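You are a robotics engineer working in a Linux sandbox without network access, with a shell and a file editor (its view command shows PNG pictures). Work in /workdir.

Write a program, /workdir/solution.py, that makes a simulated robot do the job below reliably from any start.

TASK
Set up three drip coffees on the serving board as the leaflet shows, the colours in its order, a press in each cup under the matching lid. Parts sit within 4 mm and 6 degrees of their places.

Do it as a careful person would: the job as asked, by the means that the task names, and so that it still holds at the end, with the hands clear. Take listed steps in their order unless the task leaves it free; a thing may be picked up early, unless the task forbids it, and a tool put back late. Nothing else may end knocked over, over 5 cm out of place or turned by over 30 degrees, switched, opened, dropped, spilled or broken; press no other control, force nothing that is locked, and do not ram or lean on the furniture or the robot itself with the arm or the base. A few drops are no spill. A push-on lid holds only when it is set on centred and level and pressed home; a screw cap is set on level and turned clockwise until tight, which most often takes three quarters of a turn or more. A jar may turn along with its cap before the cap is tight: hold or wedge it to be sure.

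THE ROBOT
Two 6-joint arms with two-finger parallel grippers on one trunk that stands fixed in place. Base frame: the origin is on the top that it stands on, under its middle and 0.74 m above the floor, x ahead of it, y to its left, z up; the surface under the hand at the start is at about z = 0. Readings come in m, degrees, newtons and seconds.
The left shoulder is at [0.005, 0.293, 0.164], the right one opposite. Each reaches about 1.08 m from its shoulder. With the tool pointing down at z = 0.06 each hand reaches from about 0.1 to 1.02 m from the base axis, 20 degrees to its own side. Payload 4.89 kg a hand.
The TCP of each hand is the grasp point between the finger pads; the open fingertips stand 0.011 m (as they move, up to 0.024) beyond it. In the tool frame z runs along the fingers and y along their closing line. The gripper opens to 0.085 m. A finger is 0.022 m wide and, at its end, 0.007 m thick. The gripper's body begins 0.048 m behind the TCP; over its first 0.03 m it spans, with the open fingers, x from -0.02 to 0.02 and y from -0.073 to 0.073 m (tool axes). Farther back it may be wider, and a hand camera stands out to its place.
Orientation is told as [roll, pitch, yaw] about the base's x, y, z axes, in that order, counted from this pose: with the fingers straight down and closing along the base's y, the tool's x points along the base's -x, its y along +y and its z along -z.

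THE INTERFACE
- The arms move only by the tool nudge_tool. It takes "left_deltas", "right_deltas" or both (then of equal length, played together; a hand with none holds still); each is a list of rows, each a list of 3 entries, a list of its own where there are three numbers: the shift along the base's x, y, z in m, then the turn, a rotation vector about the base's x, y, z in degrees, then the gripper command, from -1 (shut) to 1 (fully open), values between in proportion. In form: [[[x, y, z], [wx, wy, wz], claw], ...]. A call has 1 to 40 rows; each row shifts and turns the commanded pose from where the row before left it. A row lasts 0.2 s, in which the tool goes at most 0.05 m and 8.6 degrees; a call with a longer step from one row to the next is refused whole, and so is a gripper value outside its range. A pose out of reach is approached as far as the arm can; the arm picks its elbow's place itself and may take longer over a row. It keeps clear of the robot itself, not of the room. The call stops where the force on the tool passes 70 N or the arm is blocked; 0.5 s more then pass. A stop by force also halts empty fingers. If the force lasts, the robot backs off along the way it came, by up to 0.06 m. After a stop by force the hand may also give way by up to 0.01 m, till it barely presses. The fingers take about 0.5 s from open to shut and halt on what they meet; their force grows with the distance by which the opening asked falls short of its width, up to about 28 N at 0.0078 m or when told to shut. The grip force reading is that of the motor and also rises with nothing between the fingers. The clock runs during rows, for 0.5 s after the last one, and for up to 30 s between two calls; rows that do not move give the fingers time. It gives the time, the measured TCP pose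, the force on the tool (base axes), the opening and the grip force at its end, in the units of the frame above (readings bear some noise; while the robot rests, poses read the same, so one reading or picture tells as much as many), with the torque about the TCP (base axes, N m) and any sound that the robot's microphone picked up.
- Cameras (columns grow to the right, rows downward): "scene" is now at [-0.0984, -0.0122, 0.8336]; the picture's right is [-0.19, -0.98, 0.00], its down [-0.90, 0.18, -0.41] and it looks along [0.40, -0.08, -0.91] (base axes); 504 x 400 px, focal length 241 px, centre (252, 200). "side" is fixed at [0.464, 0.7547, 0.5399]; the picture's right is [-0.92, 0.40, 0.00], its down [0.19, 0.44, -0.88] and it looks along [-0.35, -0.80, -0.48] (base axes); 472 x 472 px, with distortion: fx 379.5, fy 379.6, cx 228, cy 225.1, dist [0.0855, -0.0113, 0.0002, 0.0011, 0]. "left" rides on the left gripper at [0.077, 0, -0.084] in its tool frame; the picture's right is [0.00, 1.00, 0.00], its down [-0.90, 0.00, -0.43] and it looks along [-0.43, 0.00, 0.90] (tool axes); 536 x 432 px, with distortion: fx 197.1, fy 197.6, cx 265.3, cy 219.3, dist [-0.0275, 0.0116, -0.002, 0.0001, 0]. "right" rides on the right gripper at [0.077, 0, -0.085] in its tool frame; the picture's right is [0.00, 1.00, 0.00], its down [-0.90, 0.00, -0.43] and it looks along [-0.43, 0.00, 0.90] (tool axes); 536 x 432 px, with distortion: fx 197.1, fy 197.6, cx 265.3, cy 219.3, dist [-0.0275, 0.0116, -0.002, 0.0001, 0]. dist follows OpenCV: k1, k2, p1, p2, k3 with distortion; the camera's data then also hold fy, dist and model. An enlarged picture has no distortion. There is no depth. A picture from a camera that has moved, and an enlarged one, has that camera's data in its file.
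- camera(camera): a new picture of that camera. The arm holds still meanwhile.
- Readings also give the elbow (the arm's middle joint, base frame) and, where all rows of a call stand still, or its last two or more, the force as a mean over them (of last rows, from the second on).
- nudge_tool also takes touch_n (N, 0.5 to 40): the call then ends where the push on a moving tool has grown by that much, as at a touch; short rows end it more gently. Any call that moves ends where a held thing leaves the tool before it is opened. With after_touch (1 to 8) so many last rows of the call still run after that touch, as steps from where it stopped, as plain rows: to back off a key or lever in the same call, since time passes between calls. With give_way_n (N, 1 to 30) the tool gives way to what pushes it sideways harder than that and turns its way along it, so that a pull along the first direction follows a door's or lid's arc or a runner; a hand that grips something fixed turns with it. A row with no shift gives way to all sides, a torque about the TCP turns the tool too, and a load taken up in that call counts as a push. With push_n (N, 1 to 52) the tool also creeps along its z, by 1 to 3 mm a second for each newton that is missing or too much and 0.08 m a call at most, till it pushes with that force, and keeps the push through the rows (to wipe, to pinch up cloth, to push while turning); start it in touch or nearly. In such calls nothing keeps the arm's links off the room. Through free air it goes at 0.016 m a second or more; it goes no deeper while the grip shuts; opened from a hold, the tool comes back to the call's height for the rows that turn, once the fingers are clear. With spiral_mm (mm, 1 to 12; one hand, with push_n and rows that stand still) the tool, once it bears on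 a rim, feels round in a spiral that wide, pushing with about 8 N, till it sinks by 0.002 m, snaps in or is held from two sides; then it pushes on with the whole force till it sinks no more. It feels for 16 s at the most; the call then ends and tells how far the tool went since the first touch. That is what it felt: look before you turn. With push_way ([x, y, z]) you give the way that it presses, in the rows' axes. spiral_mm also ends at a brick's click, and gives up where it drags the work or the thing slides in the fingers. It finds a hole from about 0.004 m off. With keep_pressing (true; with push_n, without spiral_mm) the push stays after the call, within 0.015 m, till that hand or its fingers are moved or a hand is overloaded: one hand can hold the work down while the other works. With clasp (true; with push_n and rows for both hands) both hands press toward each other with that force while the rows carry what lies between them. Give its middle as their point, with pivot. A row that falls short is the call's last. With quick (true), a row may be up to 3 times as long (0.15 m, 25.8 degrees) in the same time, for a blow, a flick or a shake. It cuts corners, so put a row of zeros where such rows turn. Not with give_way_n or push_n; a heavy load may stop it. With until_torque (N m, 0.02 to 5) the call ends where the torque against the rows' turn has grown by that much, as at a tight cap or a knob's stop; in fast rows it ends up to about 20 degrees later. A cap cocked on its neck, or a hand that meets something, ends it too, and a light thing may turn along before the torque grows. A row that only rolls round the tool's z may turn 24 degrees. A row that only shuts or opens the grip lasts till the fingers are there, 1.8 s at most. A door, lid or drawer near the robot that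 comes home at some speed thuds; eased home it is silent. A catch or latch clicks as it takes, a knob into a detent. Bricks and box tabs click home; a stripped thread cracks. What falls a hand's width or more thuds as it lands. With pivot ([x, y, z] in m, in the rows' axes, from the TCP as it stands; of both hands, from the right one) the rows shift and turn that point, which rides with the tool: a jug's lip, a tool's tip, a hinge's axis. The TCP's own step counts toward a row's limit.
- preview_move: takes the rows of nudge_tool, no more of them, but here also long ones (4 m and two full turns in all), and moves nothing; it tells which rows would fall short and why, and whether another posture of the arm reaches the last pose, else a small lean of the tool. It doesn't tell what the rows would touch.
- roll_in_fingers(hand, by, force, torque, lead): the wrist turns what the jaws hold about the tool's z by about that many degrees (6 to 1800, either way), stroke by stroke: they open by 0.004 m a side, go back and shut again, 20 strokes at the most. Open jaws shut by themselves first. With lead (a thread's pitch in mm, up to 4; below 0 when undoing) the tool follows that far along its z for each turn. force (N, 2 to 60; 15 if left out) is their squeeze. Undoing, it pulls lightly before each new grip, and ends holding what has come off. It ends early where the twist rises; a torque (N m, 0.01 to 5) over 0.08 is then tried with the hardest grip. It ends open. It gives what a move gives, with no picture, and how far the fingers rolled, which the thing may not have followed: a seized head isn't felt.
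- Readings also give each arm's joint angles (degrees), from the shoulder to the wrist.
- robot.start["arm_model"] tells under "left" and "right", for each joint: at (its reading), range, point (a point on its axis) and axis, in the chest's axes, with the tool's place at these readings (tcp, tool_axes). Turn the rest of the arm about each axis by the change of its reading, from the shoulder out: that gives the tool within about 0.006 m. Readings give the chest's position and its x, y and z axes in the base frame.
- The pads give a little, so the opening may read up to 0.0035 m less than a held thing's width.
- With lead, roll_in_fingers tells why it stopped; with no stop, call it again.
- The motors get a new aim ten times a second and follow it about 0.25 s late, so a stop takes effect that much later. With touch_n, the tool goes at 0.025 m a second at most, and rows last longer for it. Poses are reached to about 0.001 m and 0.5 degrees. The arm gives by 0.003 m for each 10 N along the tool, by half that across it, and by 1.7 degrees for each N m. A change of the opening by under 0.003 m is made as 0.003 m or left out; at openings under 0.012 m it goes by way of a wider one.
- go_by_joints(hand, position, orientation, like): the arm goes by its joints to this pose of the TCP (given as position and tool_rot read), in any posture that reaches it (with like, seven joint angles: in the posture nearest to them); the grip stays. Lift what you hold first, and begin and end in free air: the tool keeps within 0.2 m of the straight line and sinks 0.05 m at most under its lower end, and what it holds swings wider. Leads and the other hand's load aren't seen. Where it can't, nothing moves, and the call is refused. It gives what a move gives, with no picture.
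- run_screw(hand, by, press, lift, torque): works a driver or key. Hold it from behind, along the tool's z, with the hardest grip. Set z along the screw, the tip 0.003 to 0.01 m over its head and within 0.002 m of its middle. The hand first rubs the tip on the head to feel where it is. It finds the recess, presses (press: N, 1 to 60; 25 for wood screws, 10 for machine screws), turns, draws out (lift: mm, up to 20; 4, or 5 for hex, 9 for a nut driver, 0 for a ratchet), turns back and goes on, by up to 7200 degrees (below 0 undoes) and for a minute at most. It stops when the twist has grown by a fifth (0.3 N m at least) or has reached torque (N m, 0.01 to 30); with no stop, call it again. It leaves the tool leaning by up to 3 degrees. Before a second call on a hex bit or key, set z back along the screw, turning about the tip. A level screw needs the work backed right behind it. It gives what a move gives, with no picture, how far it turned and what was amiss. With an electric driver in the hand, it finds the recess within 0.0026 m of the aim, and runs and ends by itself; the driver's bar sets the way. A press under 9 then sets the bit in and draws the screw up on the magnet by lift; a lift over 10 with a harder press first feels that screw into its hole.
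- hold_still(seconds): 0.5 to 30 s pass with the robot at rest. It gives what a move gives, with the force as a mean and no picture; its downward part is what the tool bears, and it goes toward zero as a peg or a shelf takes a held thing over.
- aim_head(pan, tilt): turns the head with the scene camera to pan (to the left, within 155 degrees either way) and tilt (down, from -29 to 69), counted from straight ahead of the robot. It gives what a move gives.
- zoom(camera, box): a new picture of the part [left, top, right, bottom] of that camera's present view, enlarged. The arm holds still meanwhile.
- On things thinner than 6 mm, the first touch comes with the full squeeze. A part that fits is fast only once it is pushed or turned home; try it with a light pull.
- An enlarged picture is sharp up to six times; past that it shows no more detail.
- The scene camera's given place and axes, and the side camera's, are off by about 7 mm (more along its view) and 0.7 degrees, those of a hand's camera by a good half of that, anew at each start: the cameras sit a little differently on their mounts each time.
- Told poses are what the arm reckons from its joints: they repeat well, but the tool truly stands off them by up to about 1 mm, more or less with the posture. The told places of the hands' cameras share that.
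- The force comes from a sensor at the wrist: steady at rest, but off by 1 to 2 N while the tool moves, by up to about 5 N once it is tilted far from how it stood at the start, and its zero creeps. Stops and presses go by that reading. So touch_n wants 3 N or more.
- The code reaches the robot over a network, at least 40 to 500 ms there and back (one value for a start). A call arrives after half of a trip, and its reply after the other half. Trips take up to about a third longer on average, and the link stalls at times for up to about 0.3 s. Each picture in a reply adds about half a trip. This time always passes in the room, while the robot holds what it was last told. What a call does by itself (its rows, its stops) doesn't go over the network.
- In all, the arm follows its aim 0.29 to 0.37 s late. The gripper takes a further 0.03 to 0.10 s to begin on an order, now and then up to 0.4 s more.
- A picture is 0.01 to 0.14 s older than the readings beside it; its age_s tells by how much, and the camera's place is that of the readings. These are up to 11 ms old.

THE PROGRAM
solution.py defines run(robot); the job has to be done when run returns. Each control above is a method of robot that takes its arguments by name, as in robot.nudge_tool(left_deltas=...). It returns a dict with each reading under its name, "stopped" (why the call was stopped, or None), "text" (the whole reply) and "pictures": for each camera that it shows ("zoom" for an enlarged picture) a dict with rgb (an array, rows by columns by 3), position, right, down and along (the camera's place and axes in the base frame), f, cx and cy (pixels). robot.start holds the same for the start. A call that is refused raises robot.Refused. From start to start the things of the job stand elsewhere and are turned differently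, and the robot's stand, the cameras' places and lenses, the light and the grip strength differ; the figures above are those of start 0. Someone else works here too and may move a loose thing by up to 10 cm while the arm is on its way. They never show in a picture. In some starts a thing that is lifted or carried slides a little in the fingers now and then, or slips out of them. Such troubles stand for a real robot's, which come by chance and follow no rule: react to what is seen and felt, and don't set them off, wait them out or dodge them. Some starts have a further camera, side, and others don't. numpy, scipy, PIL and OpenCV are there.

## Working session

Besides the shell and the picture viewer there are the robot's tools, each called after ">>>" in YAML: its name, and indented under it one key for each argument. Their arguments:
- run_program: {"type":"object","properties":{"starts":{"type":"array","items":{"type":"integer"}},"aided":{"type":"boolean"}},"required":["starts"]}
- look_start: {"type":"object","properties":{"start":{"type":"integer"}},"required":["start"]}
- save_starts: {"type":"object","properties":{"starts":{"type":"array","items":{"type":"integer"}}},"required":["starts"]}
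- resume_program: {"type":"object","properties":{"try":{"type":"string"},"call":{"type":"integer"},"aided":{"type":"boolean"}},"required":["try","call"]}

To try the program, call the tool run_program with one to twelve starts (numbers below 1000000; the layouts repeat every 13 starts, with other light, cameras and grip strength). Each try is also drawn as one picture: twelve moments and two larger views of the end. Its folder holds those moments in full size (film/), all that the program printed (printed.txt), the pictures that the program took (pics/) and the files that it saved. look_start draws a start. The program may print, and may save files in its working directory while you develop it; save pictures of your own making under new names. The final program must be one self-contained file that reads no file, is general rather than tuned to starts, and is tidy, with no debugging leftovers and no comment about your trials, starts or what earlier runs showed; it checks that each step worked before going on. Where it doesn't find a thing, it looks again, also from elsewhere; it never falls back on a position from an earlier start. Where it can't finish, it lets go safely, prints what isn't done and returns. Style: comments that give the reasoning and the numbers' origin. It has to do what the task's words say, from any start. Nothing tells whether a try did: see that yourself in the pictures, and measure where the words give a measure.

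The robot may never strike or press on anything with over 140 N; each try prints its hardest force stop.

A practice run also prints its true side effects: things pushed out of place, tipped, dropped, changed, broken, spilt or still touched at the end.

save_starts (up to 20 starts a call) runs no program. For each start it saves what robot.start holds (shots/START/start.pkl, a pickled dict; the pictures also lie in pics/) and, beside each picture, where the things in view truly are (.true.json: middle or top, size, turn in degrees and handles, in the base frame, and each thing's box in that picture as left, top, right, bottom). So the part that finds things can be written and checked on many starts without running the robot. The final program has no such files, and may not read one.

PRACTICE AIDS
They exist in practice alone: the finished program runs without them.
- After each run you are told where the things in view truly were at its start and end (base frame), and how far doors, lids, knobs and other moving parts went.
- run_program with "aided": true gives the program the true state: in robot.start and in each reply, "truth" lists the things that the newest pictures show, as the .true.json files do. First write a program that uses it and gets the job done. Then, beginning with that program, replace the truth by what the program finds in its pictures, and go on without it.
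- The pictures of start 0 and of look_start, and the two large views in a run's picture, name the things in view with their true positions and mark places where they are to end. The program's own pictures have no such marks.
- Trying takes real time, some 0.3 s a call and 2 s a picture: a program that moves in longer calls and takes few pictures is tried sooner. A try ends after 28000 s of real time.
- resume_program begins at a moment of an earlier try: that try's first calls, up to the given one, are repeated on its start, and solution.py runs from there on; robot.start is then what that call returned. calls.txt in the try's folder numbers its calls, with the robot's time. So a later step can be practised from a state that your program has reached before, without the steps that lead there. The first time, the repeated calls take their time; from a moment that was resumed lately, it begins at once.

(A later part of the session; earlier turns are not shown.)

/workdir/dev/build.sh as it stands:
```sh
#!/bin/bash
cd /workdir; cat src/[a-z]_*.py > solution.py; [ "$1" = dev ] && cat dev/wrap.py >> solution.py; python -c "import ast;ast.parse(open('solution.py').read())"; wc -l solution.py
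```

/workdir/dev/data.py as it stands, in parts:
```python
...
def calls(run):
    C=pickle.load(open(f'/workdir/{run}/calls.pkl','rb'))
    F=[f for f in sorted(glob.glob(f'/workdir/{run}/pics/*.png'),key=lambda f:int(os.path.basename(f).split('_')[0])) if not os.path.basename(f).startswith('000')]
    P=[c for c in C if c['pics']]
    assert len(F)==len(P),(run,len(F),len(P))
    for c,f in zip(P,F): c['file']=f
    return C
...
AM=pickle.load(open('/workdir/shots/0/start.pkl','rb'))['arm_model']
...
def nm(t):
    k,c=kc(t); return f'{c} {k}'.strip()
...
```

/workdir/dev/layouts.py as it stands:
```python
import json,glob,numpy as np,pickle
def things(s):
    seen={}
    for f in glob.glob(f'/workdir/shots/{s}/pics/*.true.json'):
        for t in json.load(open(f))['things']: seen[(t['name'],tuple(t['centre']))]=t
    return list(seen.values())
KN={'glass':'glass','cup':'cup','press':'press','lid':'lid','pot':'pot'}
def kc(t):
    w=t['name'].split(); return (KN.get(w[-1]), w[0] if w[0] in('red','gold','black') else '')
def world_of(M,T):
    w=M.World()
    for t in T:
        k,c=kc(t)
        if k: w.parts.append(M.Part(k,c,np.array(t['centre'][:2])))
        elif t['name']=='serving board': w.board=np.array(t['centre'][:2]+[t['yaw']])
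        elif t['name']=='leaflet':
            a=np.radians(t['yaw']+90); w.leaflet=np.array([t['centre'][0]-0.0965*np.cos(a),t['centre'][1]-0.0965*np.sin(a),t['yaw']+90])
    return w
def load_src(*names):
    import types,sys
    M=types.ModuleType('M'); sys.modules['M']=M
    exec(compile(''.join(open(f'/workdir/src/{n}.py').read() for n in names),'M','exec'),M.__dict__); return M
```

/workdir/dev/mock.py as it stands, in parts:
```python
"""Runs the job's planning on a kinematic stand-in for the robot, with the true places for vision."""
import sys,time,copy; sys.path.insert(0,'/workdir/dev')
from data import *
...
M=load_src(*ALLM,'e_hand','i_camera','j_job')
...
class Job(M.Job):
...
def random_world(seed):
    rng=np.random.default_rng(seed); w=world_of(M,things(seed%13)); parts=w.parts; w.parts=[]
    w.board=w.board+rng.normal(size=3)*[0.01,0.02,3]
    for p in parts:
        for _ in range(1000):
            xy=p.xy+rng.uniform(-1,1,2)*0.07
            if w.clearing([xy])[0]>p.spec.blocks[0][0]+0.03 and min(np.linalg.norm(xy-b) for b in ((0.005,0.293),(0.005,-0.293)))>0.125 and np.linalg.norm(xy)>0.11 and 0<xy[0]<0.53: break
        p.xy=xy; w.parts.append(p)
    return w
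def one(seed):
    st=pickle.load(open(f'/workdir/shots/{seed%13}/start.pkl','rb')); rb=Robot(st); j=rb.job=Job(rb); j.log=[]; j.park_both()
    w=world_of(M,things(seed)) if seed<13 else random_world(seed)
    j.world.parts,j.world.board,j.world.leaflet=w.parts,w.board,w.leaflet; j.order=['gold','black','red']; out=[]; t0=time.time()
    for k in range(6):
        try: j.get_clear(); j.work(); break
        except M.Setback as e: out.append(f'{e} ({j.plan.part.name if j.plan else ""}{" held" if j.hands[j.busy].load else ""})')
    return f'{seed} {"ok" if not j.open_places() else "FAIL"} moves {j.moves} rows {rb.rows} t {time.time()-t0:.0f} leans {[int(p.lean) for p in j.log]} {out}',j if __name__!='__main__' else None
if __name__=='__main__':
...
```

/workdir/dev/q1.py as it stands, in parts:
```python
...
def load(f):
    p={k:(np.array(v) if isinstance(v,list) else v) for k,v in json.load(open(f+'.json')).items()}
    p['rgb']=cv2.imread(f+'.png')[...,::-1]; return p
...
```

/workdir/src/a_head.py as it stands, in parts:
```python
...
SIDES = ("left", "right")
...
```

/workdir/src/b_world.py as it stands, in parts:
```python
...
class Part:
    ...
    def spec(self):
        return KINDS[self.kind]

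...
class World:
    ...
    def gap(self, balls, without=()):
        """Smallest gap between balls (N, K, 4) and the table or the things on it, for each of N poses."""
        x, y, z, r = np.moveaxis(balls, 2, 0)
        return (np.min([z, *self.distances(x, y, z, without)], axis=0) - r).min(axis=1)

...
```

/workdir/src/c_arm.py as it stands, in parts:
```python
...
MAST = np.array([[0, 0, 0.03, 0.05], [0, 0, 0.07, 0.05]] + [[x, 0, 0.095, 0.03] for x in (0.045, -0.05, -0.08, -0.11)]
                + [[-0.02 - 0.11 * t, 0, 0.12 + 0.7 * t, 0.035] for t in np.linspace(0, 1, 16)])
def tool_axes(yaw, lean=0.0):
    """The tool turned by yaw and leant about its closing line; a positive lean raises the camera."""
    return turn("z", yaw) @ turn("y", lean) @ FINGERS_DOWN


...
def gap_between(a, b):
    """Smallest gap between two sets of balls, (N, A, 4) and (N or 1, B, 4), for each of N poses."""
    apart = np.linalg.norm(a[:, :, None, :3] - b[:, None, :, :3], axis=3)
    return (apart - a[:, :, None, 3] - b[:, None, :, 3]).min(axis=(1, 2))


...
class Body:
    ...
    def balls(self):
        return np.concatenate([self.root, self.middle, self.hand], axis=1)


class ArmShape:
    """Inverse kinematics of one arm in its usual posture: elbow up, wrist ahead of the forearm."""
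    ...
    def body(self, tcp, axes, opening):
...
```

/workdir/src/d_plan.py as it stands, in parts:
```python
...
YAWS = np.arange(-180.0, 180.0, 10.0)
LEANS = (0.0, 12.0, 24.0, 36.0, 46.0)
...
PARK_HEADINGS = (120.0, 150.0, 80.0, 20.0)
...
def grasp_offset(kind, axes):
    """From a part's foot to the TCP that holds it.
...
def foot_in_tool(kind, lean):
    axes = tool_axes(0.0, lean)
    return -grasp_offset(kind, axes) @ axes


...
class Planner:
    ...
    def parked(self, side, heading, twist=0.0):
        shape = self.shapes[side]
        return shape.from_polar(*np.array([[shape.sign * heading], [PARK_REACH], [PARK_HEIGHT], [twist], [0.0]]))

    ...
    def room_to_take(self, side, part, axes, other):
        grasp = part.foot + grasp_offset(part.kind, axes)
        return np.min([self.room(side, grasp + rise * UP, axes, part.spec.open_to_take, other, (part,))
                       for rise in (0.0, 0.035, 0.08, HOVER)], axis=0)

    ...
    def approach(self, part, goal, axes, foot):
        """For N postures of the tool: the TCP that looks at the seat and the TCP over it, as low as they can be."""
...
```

```bash
cd /workdir && cat > /tmp/d.py <<'E'
import sys; sys.path.insert(0,'/workdir/dev')
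from mock import *
import mock
def terms(P,w,side,tcp,axes,opening,other,without):
    b=P.shapes[side].body(tcp,axes,opening); balls=b.balls()
    return dict(reach=np.where(b.reached,0.1,-0.1),own=M.gap_between(b.hand,b.root)-M.KEEP_FROM_OWN_ARM,mast=M.gap_between(balls,M.MAST[None])-M.KEEP_FROM_MAST,other=M.gap_between(balls,other)-M.KEEP_FROM_OTHER_ARM,grip=w.gap(b.grip,without)-0.004,bulk=w.gap(b.bulk)-M.KEEP_FROM_THINGS)
def report(P,w,part,goal,leans):
    for side,idle in (M.SIDES,M.SIDES[::-1]):
        best=None
        for lean in leans:
            axes=M.tool_axes(M.YAWS,lean); foot=M.foot_in_tool(part.kind,lean)
            if goal is not None:
                look,over=P.approach(part,goal,axes,foot); down=goal.foot+M.grasp_offset(part.kind,axes)
                poses=dict(down=down,over=over,look=look); wo=[part]+[p for p in w.parts if np.linalg.norm(p.xy-goal.xy)<0.02]; op=part.spec.open_to_leave
            else:
                g=part.foot+M.grasp_offset(part.kind,axes); poses=dict(grasp=g,r35=g+0.035*M.UP,hover=g+M.HOVER*M.UP); wo=[part]; op=part.spec.open_to_take
            for park in M.PARK_HEADINGS:
                other=P.shapes[idle].body(*P.parked(idle,park),0.085).balls()
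                T={(k,n):v for k,t in poses.items() for n,v in terms(P,w,side,t,axes,op,other,wo).items()}
                m=np.min(list(T.values()),0); i=m.argmax()
                if best is None or m[i]>best[0]: best=(m[i],lean,park,M.YAWS[i],{k:round(v[i]*1000) for k,v in T.items() if v[i]<0.002})
        print('     ',side,round(best[0]*1000),*best[1:])
class Stop(Exception): pass
def pm(s,moves):
    part,goal=moves[0]; print(' part',part.name,part.xy,'goal',goal.ring,goal.xy,'board',s.world.board)
    report(s.planner,s.world,part,None,M.LEANS); report(s.planner,s.world,part,goal,M.LEANS[:2] if part.kind=='press' else M.LEANS)
    raise Stop
if __name__=='__main__':
  Job.plan_to_make_room=pm
  for s in eval(sys.argv[1]):
    print('==',s)
    try: mock.one(s)
    except Stop: pass
E
export OMP_NUM_THREADS=1 OPENBLAS_NUM_THREADS=1; (python /tmp/d.py "[14,15,18,28]" > /tmp/o1 &  python /tmp/d.py "[21,24,37]" >/tmp/o2; wait); cat /tmp/o1 /tmp/o2; python - <<'E'
import sys; sys.path.insert(0,'/workdir/dev')
from layouts import *
for s in range(13):
    t=[t for t in things(s) if 'board' in t['name']][0]; a=np.radians(t['yaw']); u=np.array([np.cos(a),np.sin(a)]); c=np.array(t['centre'][:2])
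    print(s,c,t['yaw'],'ring0',(c-0.13*u).round(3),'ring3',(c+0.142*u).round(3))
E
```

```text
== 14
 part press [ 0.135 -0.349] goal 2 [0.158 0.115] board [ 0.157  0.057 89.28 ]
      left -13 46.0 120.0 40.0 {('grasp', 'other'): -13, ('r35', 'other'): -6, ('hover', 'other'): -10}
      right -16 46.0 120.0 50.0 {('grasp', 'own'): -14, ('r35', 'own'): -6, ('hover', 'own'): -16}
      left 49 0.0 120.0 90.0 {}
      right 47 0.0 150.0 -90.0 {}
== 15
 part press [ 0.161 -0.415] goal 0 [0.231 0.199] board [  0.241   0.069 -85.818]
      left -16 46.0 150.0 10.0 {('grasp', 'other'): -16, ('r35', 'other'): -9, ('hover', 'other'): -16}
      right -18 46.0 120.0 10.0 {('grasp', 'own'): -15, ('r35', 'own'): -8, ('hover', 'own'): -18}
      left 48 0.0 120.0 90.0 {}
      right 46 12.0 150.0 -90.0 {}
== 18
 part press [ 0.109 -0.386] goal 0 [0.228 0.195] board [  0.235   0.065 -86.978]
      left -55 46.0 120.0 30.0 {('grasp', 'other'): -55, ('r35', 'other'): -43, ('hover', 'other'): -54}
      right -56 46.0 120.0 40.0 {('grasp', 'own'): -54, ('r35', 'own'): -42, ('hover', 'own'): -56}
      left 48 0.0 120.0 90.0 {}
      right 46 12.0 150.0 -90.0 {}
== 28
 part press [ 0.135 -0.351] goal 0 [0.238 0.221] board [  0.243   0.091 -87.693]
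      left -14 46.0 120.0 40.0 {('grasp', 'other'): -14, ('r35', 'other'): -7, ('hover', 'other'): -12}
      right -17 46.0 120.0 50.0 {('grasp', 'own'): -15, ('r35', 'own'): -8, ('hover', 'own'): -17}
      left 49 0.0 120.0 90.0 {}
      right 43 12.0 150.0 -80.0 {}
== 21
 part glass [0.109 0.376] goal 2 [ 0.259 -0.13 ] board [  0.266  -0.073 -96.359]
      left -42 46.0 120.0 -50.0 {('grasp', 'own'): -34, ('r35', 'own'): -42, ('hover', 'own'): -41}
      right -30 46.0 150.0 -40.0 {('grasp', 'other'): -30, ('r35', 'other'): -18, ('hover', 'other'): -11}
      left 36 12.0 120.0 70.0 {}
      right 36 36.0 120.0 -70.0 {}
== 24
 part glass [0.111 0.409] goal 2 [0.26  0.049] board [  0.264   0.107 -93.489]
      left -55 46.0 120.0 -10.0 {('grasp', 'own'): -49, ('r35', 'own'): -55, ('hover', 'own'): -51}
      right -42 46.0 150.0 -10.0 {('grasp', 'other'): -40, ('r35', 'other'): -37, ('hover', 'other'): -42}
      left 37 46.0 120.0 -120.0 {}
      right 37 46.0 120.0 -90.0 {}
== 37
 part glass [0.125 0.396] goal 2 [0.255 0.033] board [  0.259   0.091 -93.942]
      left -40 46.0 120.0 -30.0 {('grasp', 'own'): -32, ('r35', 'own'): -40, ('hover', 'own'): -39}
      right -26 46.0 150.0 -20.0 {('grasp', 'other'): -26, ('r35', 'other'): -14, ('hover', 'other'): -23}
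      left 37 46.0 120.0 -120.0 {}
      right 37 46.0 120.0 -90.0 {}
0 [ 0.267 -0.089] -91.0 ring0 [0.269 0.041] ring3 [ 0.265 -0.231]
1 [0.15  0.077] 94.0 ring0 [ 0.159 -0.053] ring3 [0.14  0.219]
2 [0.255 0.088] -87.0 ring0 [0.248 0.218] ring3 [ 0.262 -0.054]
3 [ 0.252 -0.149] -94.0 ring0 [ 0.261 -0.019] ring3 [ 0.242 -0.291]
4 [0.15  0.106] 80.0 ring0 [ 0.127 -0.022] ring3 [0.175 0.246]
5 [0.239 0.088] -89.0 ring0 [0.237 0.218] ring3 [ 0.241 -0.054]
6 [0.286 0.026] -94.0 ring0 [0.295 0.156] ring3 [ 0.276 -0.116]
7 [0.2   0.004] 99.0 ring0 [ 0.22  -0.124] ring3 [0.178 0.144]
8 [ 0.262 -0.103] -91.0 ring0 [0.264 0.027] ring3 [ 0.26  -0.245]
9 [0.265 0.102] -87.0 ring0 [0.258 0.232] ring3 [ 0.272 -0.04 ]
10 [ 0.287 -0.025] -99.0 ring0 [0.307 0.103] ring3 [ 0.265 -0.165]
11 [0.25 0.1 ] -90.0 ring0 [0.25 0.23] ring3 [ 0.25  -0.042]
12 [0.242 0.101] -91.0 ring0 [0.244 0.231] ring3 [ 0.24  -0.041]
```

```bash
cd /workdir && cat > /tmp/e.py <<'E'
import sys; sys.path.insert(0,'/workdir/dev')
from mock import *
P=M.Planner(M.World(),{h:M.ArmShape(h,AM[h]) for h in M.SIDES})
def f(a):
    kind,x,y=a; part=M.Part(kind,'',np.array([x,y]))
    if min(np.hypot(x-0.005,y+0.293)-0.076,np.hypot(x,y)-0.06)<part.spec.blocks[0][0]: return '#'
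    for k,lean in enumerate((0,12,24,36,46,58,70)):
        axes=M.tool_axes(M.YAWS,lean)
        for side,idle in (M.SIDES[::-1],M.SIDES):
            for park in M.PARK_HEADINGS[:3]:
                if P.room_to_take(side,part,axes,P.shapes[idle].body(*P.parked(idle,park),0.085).balls()).max()>=0: return str(k)
                if side=='right': break
    return '.'
with Pool(2) as p:
  for kind in ('glass','press'):
    print(kind)
    for x in np.arange(0.24,-0.07,-0.03): print(f'{x:5.2f}',''.join(p.map(f,[(kind,x,y) for y in np.arange(0,-0.62,-0.025)])))
E
export OMP_NUM_THREADS=1 OPENBLAS_NUM_THREADS=1; time python /tmp/e.py
```

```text
glass
 0.24 0000000000001111111111100
 0.21 0000000000011122222221110
 0.18 0000000000112233565332111
 0.15 000000000011234.....63211
 0.12 00000000000034.......6321
 0.09 0000000000#####.......321
 0.06 ###000000#######......421
 0.03 ####0000########......321
 0.00 ####0000########.....6321
-0.03 ####0000########....63211
-0.06 ###300000#######6..432111
press
 0.24 0000000000011111121111110
 0.21 0000000000111222222221111
 0.18 0000000000111223443322211
 0.15 00000000000113......43221
 0.12 0000000000003........4221
 0.09 1000000000####........321
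 0.06 ###000000#######......321
 0.03 ####0000########......321
 0.00 ####0000########.....4221
-0.03 ####0000########....43221
-0.06 ###300000######34..332211
real	0m47.602s
user	1m10.138s
sys	0m9.684s
```

```bash
cd /workdir && python -c "
import pickle; print(pickle.load(open('shots/0/start.pkl','rb'))['arm_model']['left']['point'][0])"; sed -i 's/((0.005,0.293),(0.005,-0.293)))>0.125/((0.005,0.431),(0.005,-0.431)))>0.178/' dev/mock.py; cat > dev/rep.py <<'E'
"""Short report of runs: setbacks, slips, weakest supports, end state."""
import sys; sys.path.insert(0,'/workdir/dev')
from data import *
for run in sorted(glob.glob(f'/workdir/runs/{sys.argv[1]}_start*')):
    run=run[9:]
    if not os.path.exists(f'/workdir/{run}/log.txt'): print(run,'no log'); continue
    L=open(f'/workdir/{run}/log.txt').read().split('\n'); C=calls(run)
    sup=lambda pat:min([float(x) for l in L for x in re.findall(pat,l)],default=9)
    print(run,'min seat',sup(r'seat (\d\.\d+)'),'load',min(max(map(float,m)) for l in L for m in re.findall(r'firm (\S+) slid (\S+) (\S+)',l)),'fit',sup(r'sup (\d\.\d+)'),'lowered False',sum('lowered False' in l for l in L),'plans',sum('PLAN' in l for l in L))
    for l in L:
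        if 'SETBACK' in l or 'take False' in l or 'lowered False' in l or 'Traceback' in l or ('!!' in l and 'preview' not in l and 'left the tool' not in l): print('    ',l[:150])
    for i,c in enumerate(C):
        if 'left the tool' in (c['reply'].get('stopped') or ''):
            s=[k for k in c['args'] if 'deltas' in k][0][:-7]; g=[k for k in C[:i] if k['tag'][:2]==('set_opening','take')][-1]
            name=[l for l in L if 'PLAN' in l and int(l[1:].split(']')[0])<c['n']][-1].split('PLAN ')[1].split(' [')[0]
            print('     SLIP',name,c['tag'][2],'after',round(c['reply']['time_s']-g['reply']['time_s'],1),'s from',g['reply'][s+'_position'],'at',c['reply'][s+'_position'],'heard' in c['reply']['text'])
            nx=[k for k in C[i:] if k['name']=='zoom'][:8]
            print('       ',{(t['name'],tuple(t['centre']),t['tilt']) for k in nx for t in k['reply'].get('truth',[]) if nm(t)==name and (t['tilt']>2 or t['centre'][2]<0.045)})
E
dev/build.sh dev
```

```text
[0.06, 0.42, 0.0]
1736 solution.py
```

>>> run_program:
  starts: [14,17,15,16,21,22]
  aided: true

```text
start 14: the program ran to its end; ended at 707 s after 426 calls; force stops 0; side effects: none; picture: runs/020_start14/film.png
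truly, at the start (base frame, m): serving board middle [0.15, 0.077, 0.01], turned 94.0 degrees; coffee glass middle [0.298, 0.325, 0.039], turned -6.0 degrees; gold phin cup middle [0.416, 0.367, 0.032], turned 37.0 degrees; phin press middle [0.163, -0.344, 0.023], turned -100.0 degrees; gold phin lid middle [0.053, -0.189, 0.019], turned 90.0 degrees; coffee glass middle [0.189, 0.353, 0.039], turned 135.0 degrees; black phin cup middle [0.394, 0.523, 0.032], turned 0.0 degrees; phin press middle [0.309, -0.233, 0.023], turned -67.0 degrees; black phin lid middle [0.457, -0.175, 0.019], turned -53.0 degrees; coffee glass middle [0.26, 0.52, 0.039], turned 47.0 degrees; red phin cup middle [0.307, 0.175, 0.032], turned -151.0 degrees; phin press middle [0.388, -0.276, 0.023], turned 80.0 degrees; red phin lid middle [0.318, -0.43, 0.019], turned -10.0 degrees; sugar pot middle [0.306, -0.07, 0.031], turned -39.0 degrees; leaflet middle [0.62, 0.087, 0.133], turned -90.0 degrees
truly, at the end (base frame, m): serving board middle [0.15, 0.077, 0.01], turned 94.0 degrees; coffee glass middle [0.146, 0.136, 0.047], turned -55.0 degrees; gold phin cup middle [0.158, -0.053, 0.111], turned 31.0 degrees; phin press middle [0.146, 0.136, 0.127], turned -45.0 degrees; gold phin lid middle [0.157, -0.053, 0.155], turned 91.0 degrees; coffee glass middle [0.158, -0.053, 0.047], turned 135.0 degrees; black phin cup middle [0.151, 0.042, 0.111], turned -92.0 degrees; phin press middle [0.158, -0.053, 0.127], turned -71.0 degrees; black phin lid middle [0.151, 0.042, 0.155], turned -52.0 degrees; coffee glass middle [0.152, 0.042, 0.047], turned -42.0 degrees; red phin cup middle [0.146, 0.136, 0.111], turned -161.0 degrees; phin press middle [0.152, 0.042, 0.127], turned 136.0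 degrees; red phin lid middle [0.146, 0.135, 0.155], turned 80.0 degrees; sugar pot middle [0.142, 0.219, 0.039], turned -27.0 degrees; burner ear middle [0.241, -0.926, 0.05], turned 90.0 degrees; burner ear middle [0.239, -1.004, 0.05], turned -90.0 degrees
Setback: the left hand was stopped: stopped in row 6 (left hand): the held thing left the tool; the commanded pose is now the measured one.
Setback: the left hand was stopped: stopped in row 7 (left hand): the held thing left the tool; the commanded pose is now the measured one.
Setback: the left hand was stopped: stopped in row 4 (left hand): the held thing left the tool; the commanded pose is now the measured one.
Done: three drip coffees and the sugar pot stand on the board.
real 881

start 17: the program ran to its end; ended at 587 s after 368 calls; force stops 0; side effects: none; picture: runs/020_start17/film.png
truly, at the start (base frame, m): serving board middle [0.15, 0.106, 0.01], turned 80.0 degrees; coffee glass middle [0.304, 0.306, 0.039], turned 106.0 degrees; gold phin cup middle [0.435, 0.27, 0.032], turned 83.0 degrees; phin press middle [0.45, -0.07, 0.023], turned 58.0 degrees; gold phin lid middle [0.37, -0.319, 0.019], turned 179.0 degrees; coffee glass middle [0.271, 0.465, 0.039], turned 179.0 degrees; black phin cup middle [0.396, 0.55, 0.032], turned 107.0 degrees; phin press middle [0.376, -0.16, 0.023], turned 131.0 degrees; black phin lid middle [0.162, -0.349, 0.019], turned -87.0 degrees; coffee glass middle [0.461, 0.375, 0.039], turned 73.0 degrees; red phin cup middle [0.425, 0.071, 0.032], turned -94.0 degrees; phin press middle [0.241, -0.151, 0.023], turned 79.0 degrees; red phin lid middle [0.197, -0.245, 0.019], turned -148.0 degrees; sugar pot middle [0.28, 0.162,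 0.031], turned 108.0 degrees; leaflet middle [0.655, 0.057, 0.133], turned -93.0 degrees
truly, at the end (base frame, m): serving board middle [0.15, 0.106, 0.01], turned 80.0 degrees; coffee glass middle [0.159, 0.164, 0.047], turned 66.0 degrees; gold phin cup middle [0.127, -0.022, 0.111], turned 33.0 degrees; phin press middle [0.159, 0.164, 0.127], turned 63.0 degrees; gold phin lid middle [0.127, -0.021, 0.155], turned -121.0 degrees; coffee glass middle [0.127, -0.022, 0.047], turned 100.0 degrees; black phin cup middle [0.143, 0.07, 0.111], turned 18.0 degrees; phin press middle [0.143, 0.07, 0.127], turned 131.0 degrees; black phin lid middle [0.142, 0.07, 0.155], turned -95.0 degrees; coffee glass middle [0.143, 0.071, 0.047], turned 15.0 degrees; red phin cup middle [0.159, 0.163, 0.111], turned -104.0 degrees; phin press middle [0.127, -0.022, 0.127], turned 79.0 degrees; red phin lid middle [0.158, 0.164, 0.155], turned -147.0 degrees; sugar pot middle [0.174, 0.247, 0.039], turned 176.0 degrees
Setback: the left hand was stopped: stopped in row 6 (left hand): the held thing left the tool; the commanded pose is now the measured one.
Setback: the left hand was stopped: stopped in row 6 (left hand): the held thing left the tool; the commanded pose is now the measured one.
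Done: three drip coffees and the sugar pot stand on the board.
real 734

start 15: the program ran to its end; ended at 593 s after 333 calls; force stops 0; side effects: none; picture: runs/020_start15/film.png
truly, at the start (base frame, m): serving board middle [0.255, 0.088, 0.01], turned -87.0 degrees; coffee glass middle [0.474, 0.396, 0.039], turned -120.0 degrees; gold phin cup middle [0.445, 0.261, 0.032], turned 134.0 degrees; phin press middle [0.107, 0.124, 0.023], turned -161.0 degrees; gold phin lid middle [0.305, -0.18, 0.019], turned 33.0 degrees; coffee glass middle [0.17, 0.573, 0.039], turned 176.0 degrees; black phin cup middle [0.26, 0.448, 0.032], turned -23.0 degrees; phin press middle [0.488, -0.329, 0.023], turned 74.0 degrees; black phin lid middle [0.135, -0.2, 0.019], turned -93.0 degrees; coffee glass middle [0.101, 0.262, 0.039], turned 163.0 degrees; red phin cup middle [0.456, 0.054, 0.032], turned -62.0 degrees; phin press middle [0.178, -0.355, 0.023], turned -162.0 degrees; red phin lid middle [0.439, -0.103, 0.019], turned 120.0 degrees; sugar pot middle [0.357, 0.034, 0.031], turned 92.0 degrees; leaflet middle [0.648, -0.007, 0.133], turned -86.0 degrees
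truly, at the end (base frame, m): serving board middle [0.255, 0.088, 0.01], turned -87.0 degrees; coffee glass middle [0.258, 0.03, 0.047], turned -171.0 degrees; gold phin cup middle [0.247, 0.218, 0.111], turned 133.0 degrees; phin press middle [0.253, 0.123, 0.127], turned -150.0 degrees; gold phin lid middle [0.247, 0.218, 0.155], turned 61.0 degrees; coffee glass middle [0.247, 0.218, 0.047], turned 136.0 degrees; black phin cup middle [0.252, 0.123, 0.111], turned -62.0 degrees; phin press middle [0.257, 0.03, 0.127], turned 124.0 degrees; black phin lid middle [0.252, 0.124, 0.155], turned -63.0 degrees; coffee glass middle [0.252, 0.123, 0.047], turned 153.0 degrees; red phin cup middle [0.258, 0.03, 0.111], turned -72.0 degrees; phin press middle [0.246, 0.218, 0.127], turned -104.0 degrees; red phin lid middle [0.257, 0.03, 0.155], turned 140.0 degrees; sugar pot middle [0.263, -0.054, 0.039], turned 61.0 degrees; burner ear middle [0.241, -0.926, 0.05], turned 90.0 degrees; burner ear middle [0.239, -1.004, 0.05], turned -90.0 degrees
Done: three drip coffees and the sugar pot stand on the board.
real 685

start 16: the program ran to its end; ended at 598 s after 355 calls; force stops 0; side effects: none; picture: runs/020_start16/film.png
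truly, at the start (base frame, m): serving board middle [0.252, -0.149, 0.01], turned -94.0 degrees; coffee glass middle [0.209, 0.093, 0.039], turned -89.0 degrees; gold phin cup middle [0.315, 0.103, 0.032], turned -75.0 degrees; phin press middle [0.291, -0.406, 0.023], turned 91.0 degrees; gold phin lid middle [0.004, -0.221, 0.019], turned -110.0 degrees; coffee glass middle [0.176, 0.257, 0.039], turned 91.0 degrees; black phin cup middle [0.463, 0.275, 0.032], turned 96.0 degrees; phin press middle [0.111, -0.236, 0.023], turned -40.0 degrees; black phin lid middle [0.466, -0.408, 0.019], turned -22.0 degrees; coffee glass middle [0.311, 0.379, 0.039], turned -173.0 degrees; red phin cup middle [0.423, -0.034, 0.032], turned 23.0 degrees; phin press middle [0.179, -0.492, 0.023], turned 160.0 degrees; red phin lid middle [0.254, -0.593, 0.019], turned -15.0 degrees; sugar pot middle [0.426, -0.26, 0.031], turned 56.0 degrees; leaflet middle [0.64, -0.087, 0.133], turned -89.0 degrees
truly, at the end (base frame, m): serving board middle [0.252, -0.149, 0.01], turned -94.0 degrees; coffee glass middle [0.26, -0.018, 0.047], turned -89.0 degrees; gold phin cup middle [0.26, -0.017, 0.111], turned -86.0 degrees; phin press middle [0.249, -0.206, 0.127], turned 142.0 degrees; gold phin lid middle [0.26, -0.018, 0.155], turned -80.0 degrees; coffee glass middle [0.248, -0.206, 0.047], turned -149.0 degrees; black phin cup middle [0.254, -0.113, 0.111], turned 85.0 degrees; phin press middle [0.254, -0.113, 0.127], turned -30.0 degrees; black phin lid middle [0.254, -0.113, 0.155], turned 18.0 degrees; coffee glass middle [0.254, -0.113, 0.047], turned 116.0 degrees; red phin cup middle [0.249, -0.207, 0.111], turned 12.0 degrees; phin press middle [0.26, -0.017, 0.127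], turned -122.0 degrees; red phin lid middle [0.248, -0.206, 0.155], turned 74.0 degrees; sugar pot middle [0.244, -0.29, 0.039], turned 5.0 degrees
Done: three drip coffees and the sugar pot stand on the board.
real 699

start 21: the program ran to its end; ended at 553 s after 333 calls; force stops 0; side effects: none; picture: runs/020_start21/film.png
truly, at the start (base frame, m): serving board middle [0.262, -0.103, 0.01], turned -91.0 degrees; coffee glass middle [0.49, 0.273, 0.039], turned -114.0 degrees; gold phin cup middle [0.289, 0.39, 0.032], turned 45.0 degrees; phin press middle [0.133, -0.267, 0.023], turned -1.0 degrees; gold phin lid middle [0.168, -0.518, 0.019], turned 125.0 degrees; coffee glass middle [0.15, 0.326, 0.039], turned -119.0 degrees; black phin cup middle [0.109, 0.115, 0.032], turned -13.0 degrees; phin press middle [0.203, -0.416, 0.023], turned 158.0 degrees; black phin lid middle [0.383, -0.065, 0.019], turned 20.0 degrees; coffee glass middle [0.415, 0.091, 0.039], turned -81.0 degrees; red phin cup middle [0.109, -0.074, 0.032], turned 171.0 degrees; phin press middle [0.42, -0.271, 0.023], turned -62.0 degrees; red phin lid middle [0.367, -0.539, 0.019], turned -166.0 degrees; sugar pot middle [0.416, -0.15, 0.031], turned 175.0 degrees; leaflet middle [0.623, -0.001, 0.133], turned -84.0 degrees; burner ear middle [0.241, -1.126, 0.05], turned 90.0 degrees
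truly, at the end (base frame, m): serving board middle [0.262, -0.103, 0.01], turned -91.0 degrees; coffee glass middle [0.262, -0.067, 0.047], turned -114.0 degrees; gold phin cup middle [0.263, 0.027, 0.111], turned -15.0 degrees; phin press middle [0.261, -0.069, 0.127], turned 10.0 degrees; gold phin lid middle [0.263, 0.026, 0.155], turned 175.0 degrees; coffee glass middle [0.262, -0.16, 0.047], turned -119.0 degrees; black phin cup middle [0.261, -0.068, 0.111], turned -38.0 degrees; phin press middle [0.264, 0.027, 0.127], turned -140.0 degrees; black phin lid middle [0.261, -0.069, 0.155], turned 21.0 degrees; coffee glass middle [0.264, 0.026, 0.047], turned -91.0 degrees; red phin cup middle [0.261, -0.161, 0.111], turned 111.0 degrees; phin press middle [0.261, -0.161, 0.127], turned -42.0 degrees; red phin lid middle [0.26, -0.161, 0.155], turned -115.0 degrees; sugar pot middle [0.26, -0.245, 0.039], turned -155.0 degrees
Done: three drip coffees and the sugar pot stand on the board.
real 661

start 22: the program ran to its end; ended at 573 s after 348 calls; force stops 0; side effects: none; picture: runs/020_start22/film.png
truly, at the start (base frame, m): serving board middle [0.265, 0.102, 0.01], turned -87.0 degrees; coffee glass middle [0.184, 0.518, 0.039], turned 135.0 degrees; gold phin cup middle [0.289, 0.397, 0.032], turned -166.0 degrees; phin press middle [0.426, 0.073, 0.023], turned -130.0 degrees; gold phin lid middle [0.37, -0.184, 0.019], turned -170.0 degrees; coffee glass middle [0.445, 0.435, 0.039], turned -6.0 degrees; black phin cup middle [0.476, 0.53, 0.032], turned -4.0 degrees; phin press middle [0.212, -0.179, 0.023], turned -101.0 degrees; black phin lid middle [0.337, -0.279, 0.019], turned 111.0 degrees; coffee glass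 middle [0.056, 0.234, 0.039], turned 127.0 degrees; red phin cup middle [0.447, 0.289, 0.032], turned 41.0 degrees; phin press middle [0.159, -0.266, 0.023], turned 130.0 degrees; red phin lid middle [0.068, -0.101, 0.019], turned 125.0 degrees; sugar pot middle [0.081, 0.129, 0.031], turned -55.0 degrees; leaflet middle [0.643, 0.024, 0.133], turned -84.0 degrees
truly, at the end (base frame, m): serving board middle [0.265, 0.102, 0.01], turned -87.0 degrees; coffee glass middle [0.269, 0.044, 0.047], turned 85.0 degrees; gold phin cup middle [0.259, 0.232, 0.111], turned -165.0 degrees; phin press middle [0.268, 0.044, 0.127], turned -124.0 degrees; gold phin lid middle [0.259, 0.232, 0.155], turned -171.0 degrees; coffee glass middle [0.263, 0.138, 0.047], turned -56.0 degrees; black phin cup middle [0.263, 0.137, 0.111], turned -64.0 degrees; phin press middle [0.263, 0.137, 0.127], turned -85.0 degrees; black phin lid middle [0.263, 0.137, 0.155], turned 151.0 degrees; coffee glass middle [0.258, 0.233, 0.047], turned 84.0 degrees; red phin cup middle [0.268, 0.044, 0.111], turned 4.0 degrees; phin press middle [0.259, 0.232, 0.127], turned 0.0 degrees; red phin lid middle [0.268, 0.044, 0.155], turned 115.0 degrees; sugar pot middle [0.273, -0.04, 0.039], turned -61.0 degrees; burner ear middle [0.241, -0.926, 0.05], turned 90.0 degrees; burner ear middle [0.239, -1.004, 0.05], turned -90.0 degrees
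Setback: the left hand was stopped: stopped in row 8 (left hand): the held thing left the tool; the commanded pose is now the measured one.
Done: three drip coffees and the sugar pot stand on the board.
real 733
```

```bash
cd /workdir && sed -i 's/((0.005,0.431),(0.005,-0.431)))>0.178/((0.06,0.42),(0.06,-0.42)))>0.125/' dev/mock.py; python dev/rep.py 020 | cut -c1-260; python - <<'E'
import sys; sys.path.insert(0,'/workdir/dev')
from layouts import *
d=sorted((round(min(np.linalg.norm(np.array(t['centre'][:2])-b) for b in ((0.06,0.42),(0.06,-0.42))),3),t['name'],t['centre'][:2]) for s in range(13) for t in things(s) if kc(t)[0])
print(d[:10])
E
```

```text
runs/020_start14 min seat 0.74 load 0.51 fit 0.55 lowered False 0 plans 17
     [132] SETBACK the left hand was stopped: stopped in row 6 (left hand): the held thing left the tool; the commanded pose is now the measured one
     [230] SETBACK the left hand was stopped: stopped in row 7 (left hand): the held thing left the tool; the commanded pose is now the measured one
     [281] SETBACK the left hand was stopped: stopped in row 4 (left hand): the held thing left the tool; the commanded pose is now the measured one
     SLIP gold cup take after 1.7 s from [0.4165, 0.3677, 0.0555] at [0.4165, 0.3677, 0.0855] False
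        {('gold phin cup', (0.414, 0.367, 0.032), 0)}
     SLIP press travel after 4.3 s from [0.3872, -0.2761, 0.0539] at [0.3516, -0.2318, 0.2131] True
        {('phin press', (0.394, -0.289, 0.023), 0), ('phin press', (0.163, -0.344, 0.023), 0)}
     SLIP press travel after 4.8 s from [0.1683, -0.3387, 0.0557] at [0.1681, -0.3382, 0.1518] False
        {('phin press', (0.177, -0.355, 0.023), 0)}
runs/020_start15 min seat 0.69 load 0.52 fit 0.59 lowered False 0 plans 14
runs/020_start16 min seat 0.72 load 0.5 fit 0.48 lowered False 0 plans 14
runs/020_start17 min seat 0.64 load 0.54 fit 0.56 lowered False 0 plans 15
     [70] SETBACK the left hand was stopped: stopped in row 6 (left hand): the held thing left the tool; the commanded pose is now the measured one
     [237] SETBACK the left hand was stopped: stopped in row 6 (left hand): the held thing left the tool; the commanded pose is now the measured one
     SLIP glass take after 2.4 s from [0.4617, 0.3754, 0.069] at [0.462, 0.3754, 0.1003] False
        {('coffee glass', (0.271, 0.465, 0.039), 0), ('coffee glass', (0.462, 0.374, 0.039), 0)}
     SLIP press take after 1.6 s from [0.4505, -0.0705, 0.0544] at [0.4505, -0.0704, 0.0845] False
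        {('phin press', (0.451, -0.072, 0.023), 0)}
runs/020_start21 min seat 0.62 load 0.55 fit 0.53 lowered False 0 plans 14
runs/020_start22 min seat 0.72 load 0.55 fit 0.02 lowered False 0 plans 15
     [48]   take False 0.0819
     [182] SETBACK the left hand was stopped: stopped in row 8 (left hand): the held thing left the tool; the commanded pose is now the measured one
     SLIP press travel after 4.9 s from [0.4264, 0.0737, 0.0543] at [0.4013, -0.002, 0.1706] True
        {('phin press', (0.212, -0.179, 0.023), 0), ('phin press', (0.159, -0.266, 0.023), 0), ('phin press', (0.43, 0.051, 0.023), 0)}
[(np.float64(0.124), 'black phin lid', [0.162, -0.349]), (np.float64(0.128), 'coffee glass', [0.177, 0.367]), (np.float64(0.128), 'phin press', [0.163, -0.344]), (np.float64(0.13), 'coffee glass', [0.15, 0.326]), (np.float64(0.13), 'phin press', [0.162, -0.34]), (np.float64(0.135), 'phin press', [0.178, -0.355]), (np.float64(0.139), 'phin press', [0.179, -0.492]), (np.float64(0.141), 'black phin cup', [0.156, 0.317]), (np.float64(0.143), 'phin press', [0.203, -0.416]), (np.float64(0.145), 'coffee glass', [0.189, 0.353])]
```

```bash
cd /workdir && ls && ls src dev && wc -l src/*.py solution.py && cat dev/build.sh
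```

```text
dev
pics
runs
shots
solution.py
src
start0
view
dev:
aided_job.py
build.sh
cand.pkl
data.py
exp_base.py
exp_shoulder.py
exp_shoulder2.py
layouts.py
mock.py
mont.py
mounts.pkl
overview.py
plan_test.py
probe_an.py
q1.py
rep.py
t_bl.py
t_board.py
t_calib.py
t_cand.py
t_cand2.py
t_cover.py
t_find.py
t_find2.py
t_held.py
t_held2.py
t_leaf.py
t_mount.py
t_ord.py
t_over.py
t_prof.py
t_prof2.py
t_target.py
wrap.py

src:
a_head.py
b_world.py
c_arm.py
d_plan.py
e_hand.py
f_fit.py
g_board.py
g_shapes.py
h_find.py
i_camera.py
j_job.py
    46 src/a_head.py
   138 src/b_world.py
   132 src/c_arm.py
   239 src/d_plan.py
   142 src/e_hand.py
   199 src/f_fit.py
    64 src/g_board.py
    70 src/g_shapes.py
   166 src/h_find.py
    40 src/i_camera.py
   446 src/j_job.py
  1736 solution.py
  3418 total
#!/bin/bash
cd /workdir; cat src/[a-z]_*.py > solution.py; [ "$1" = dev ] && cat dev/wrap.py >> solution.py; python -c "import ast;ast.parse(open('solution.py').read())"; wc -l solution.py
```

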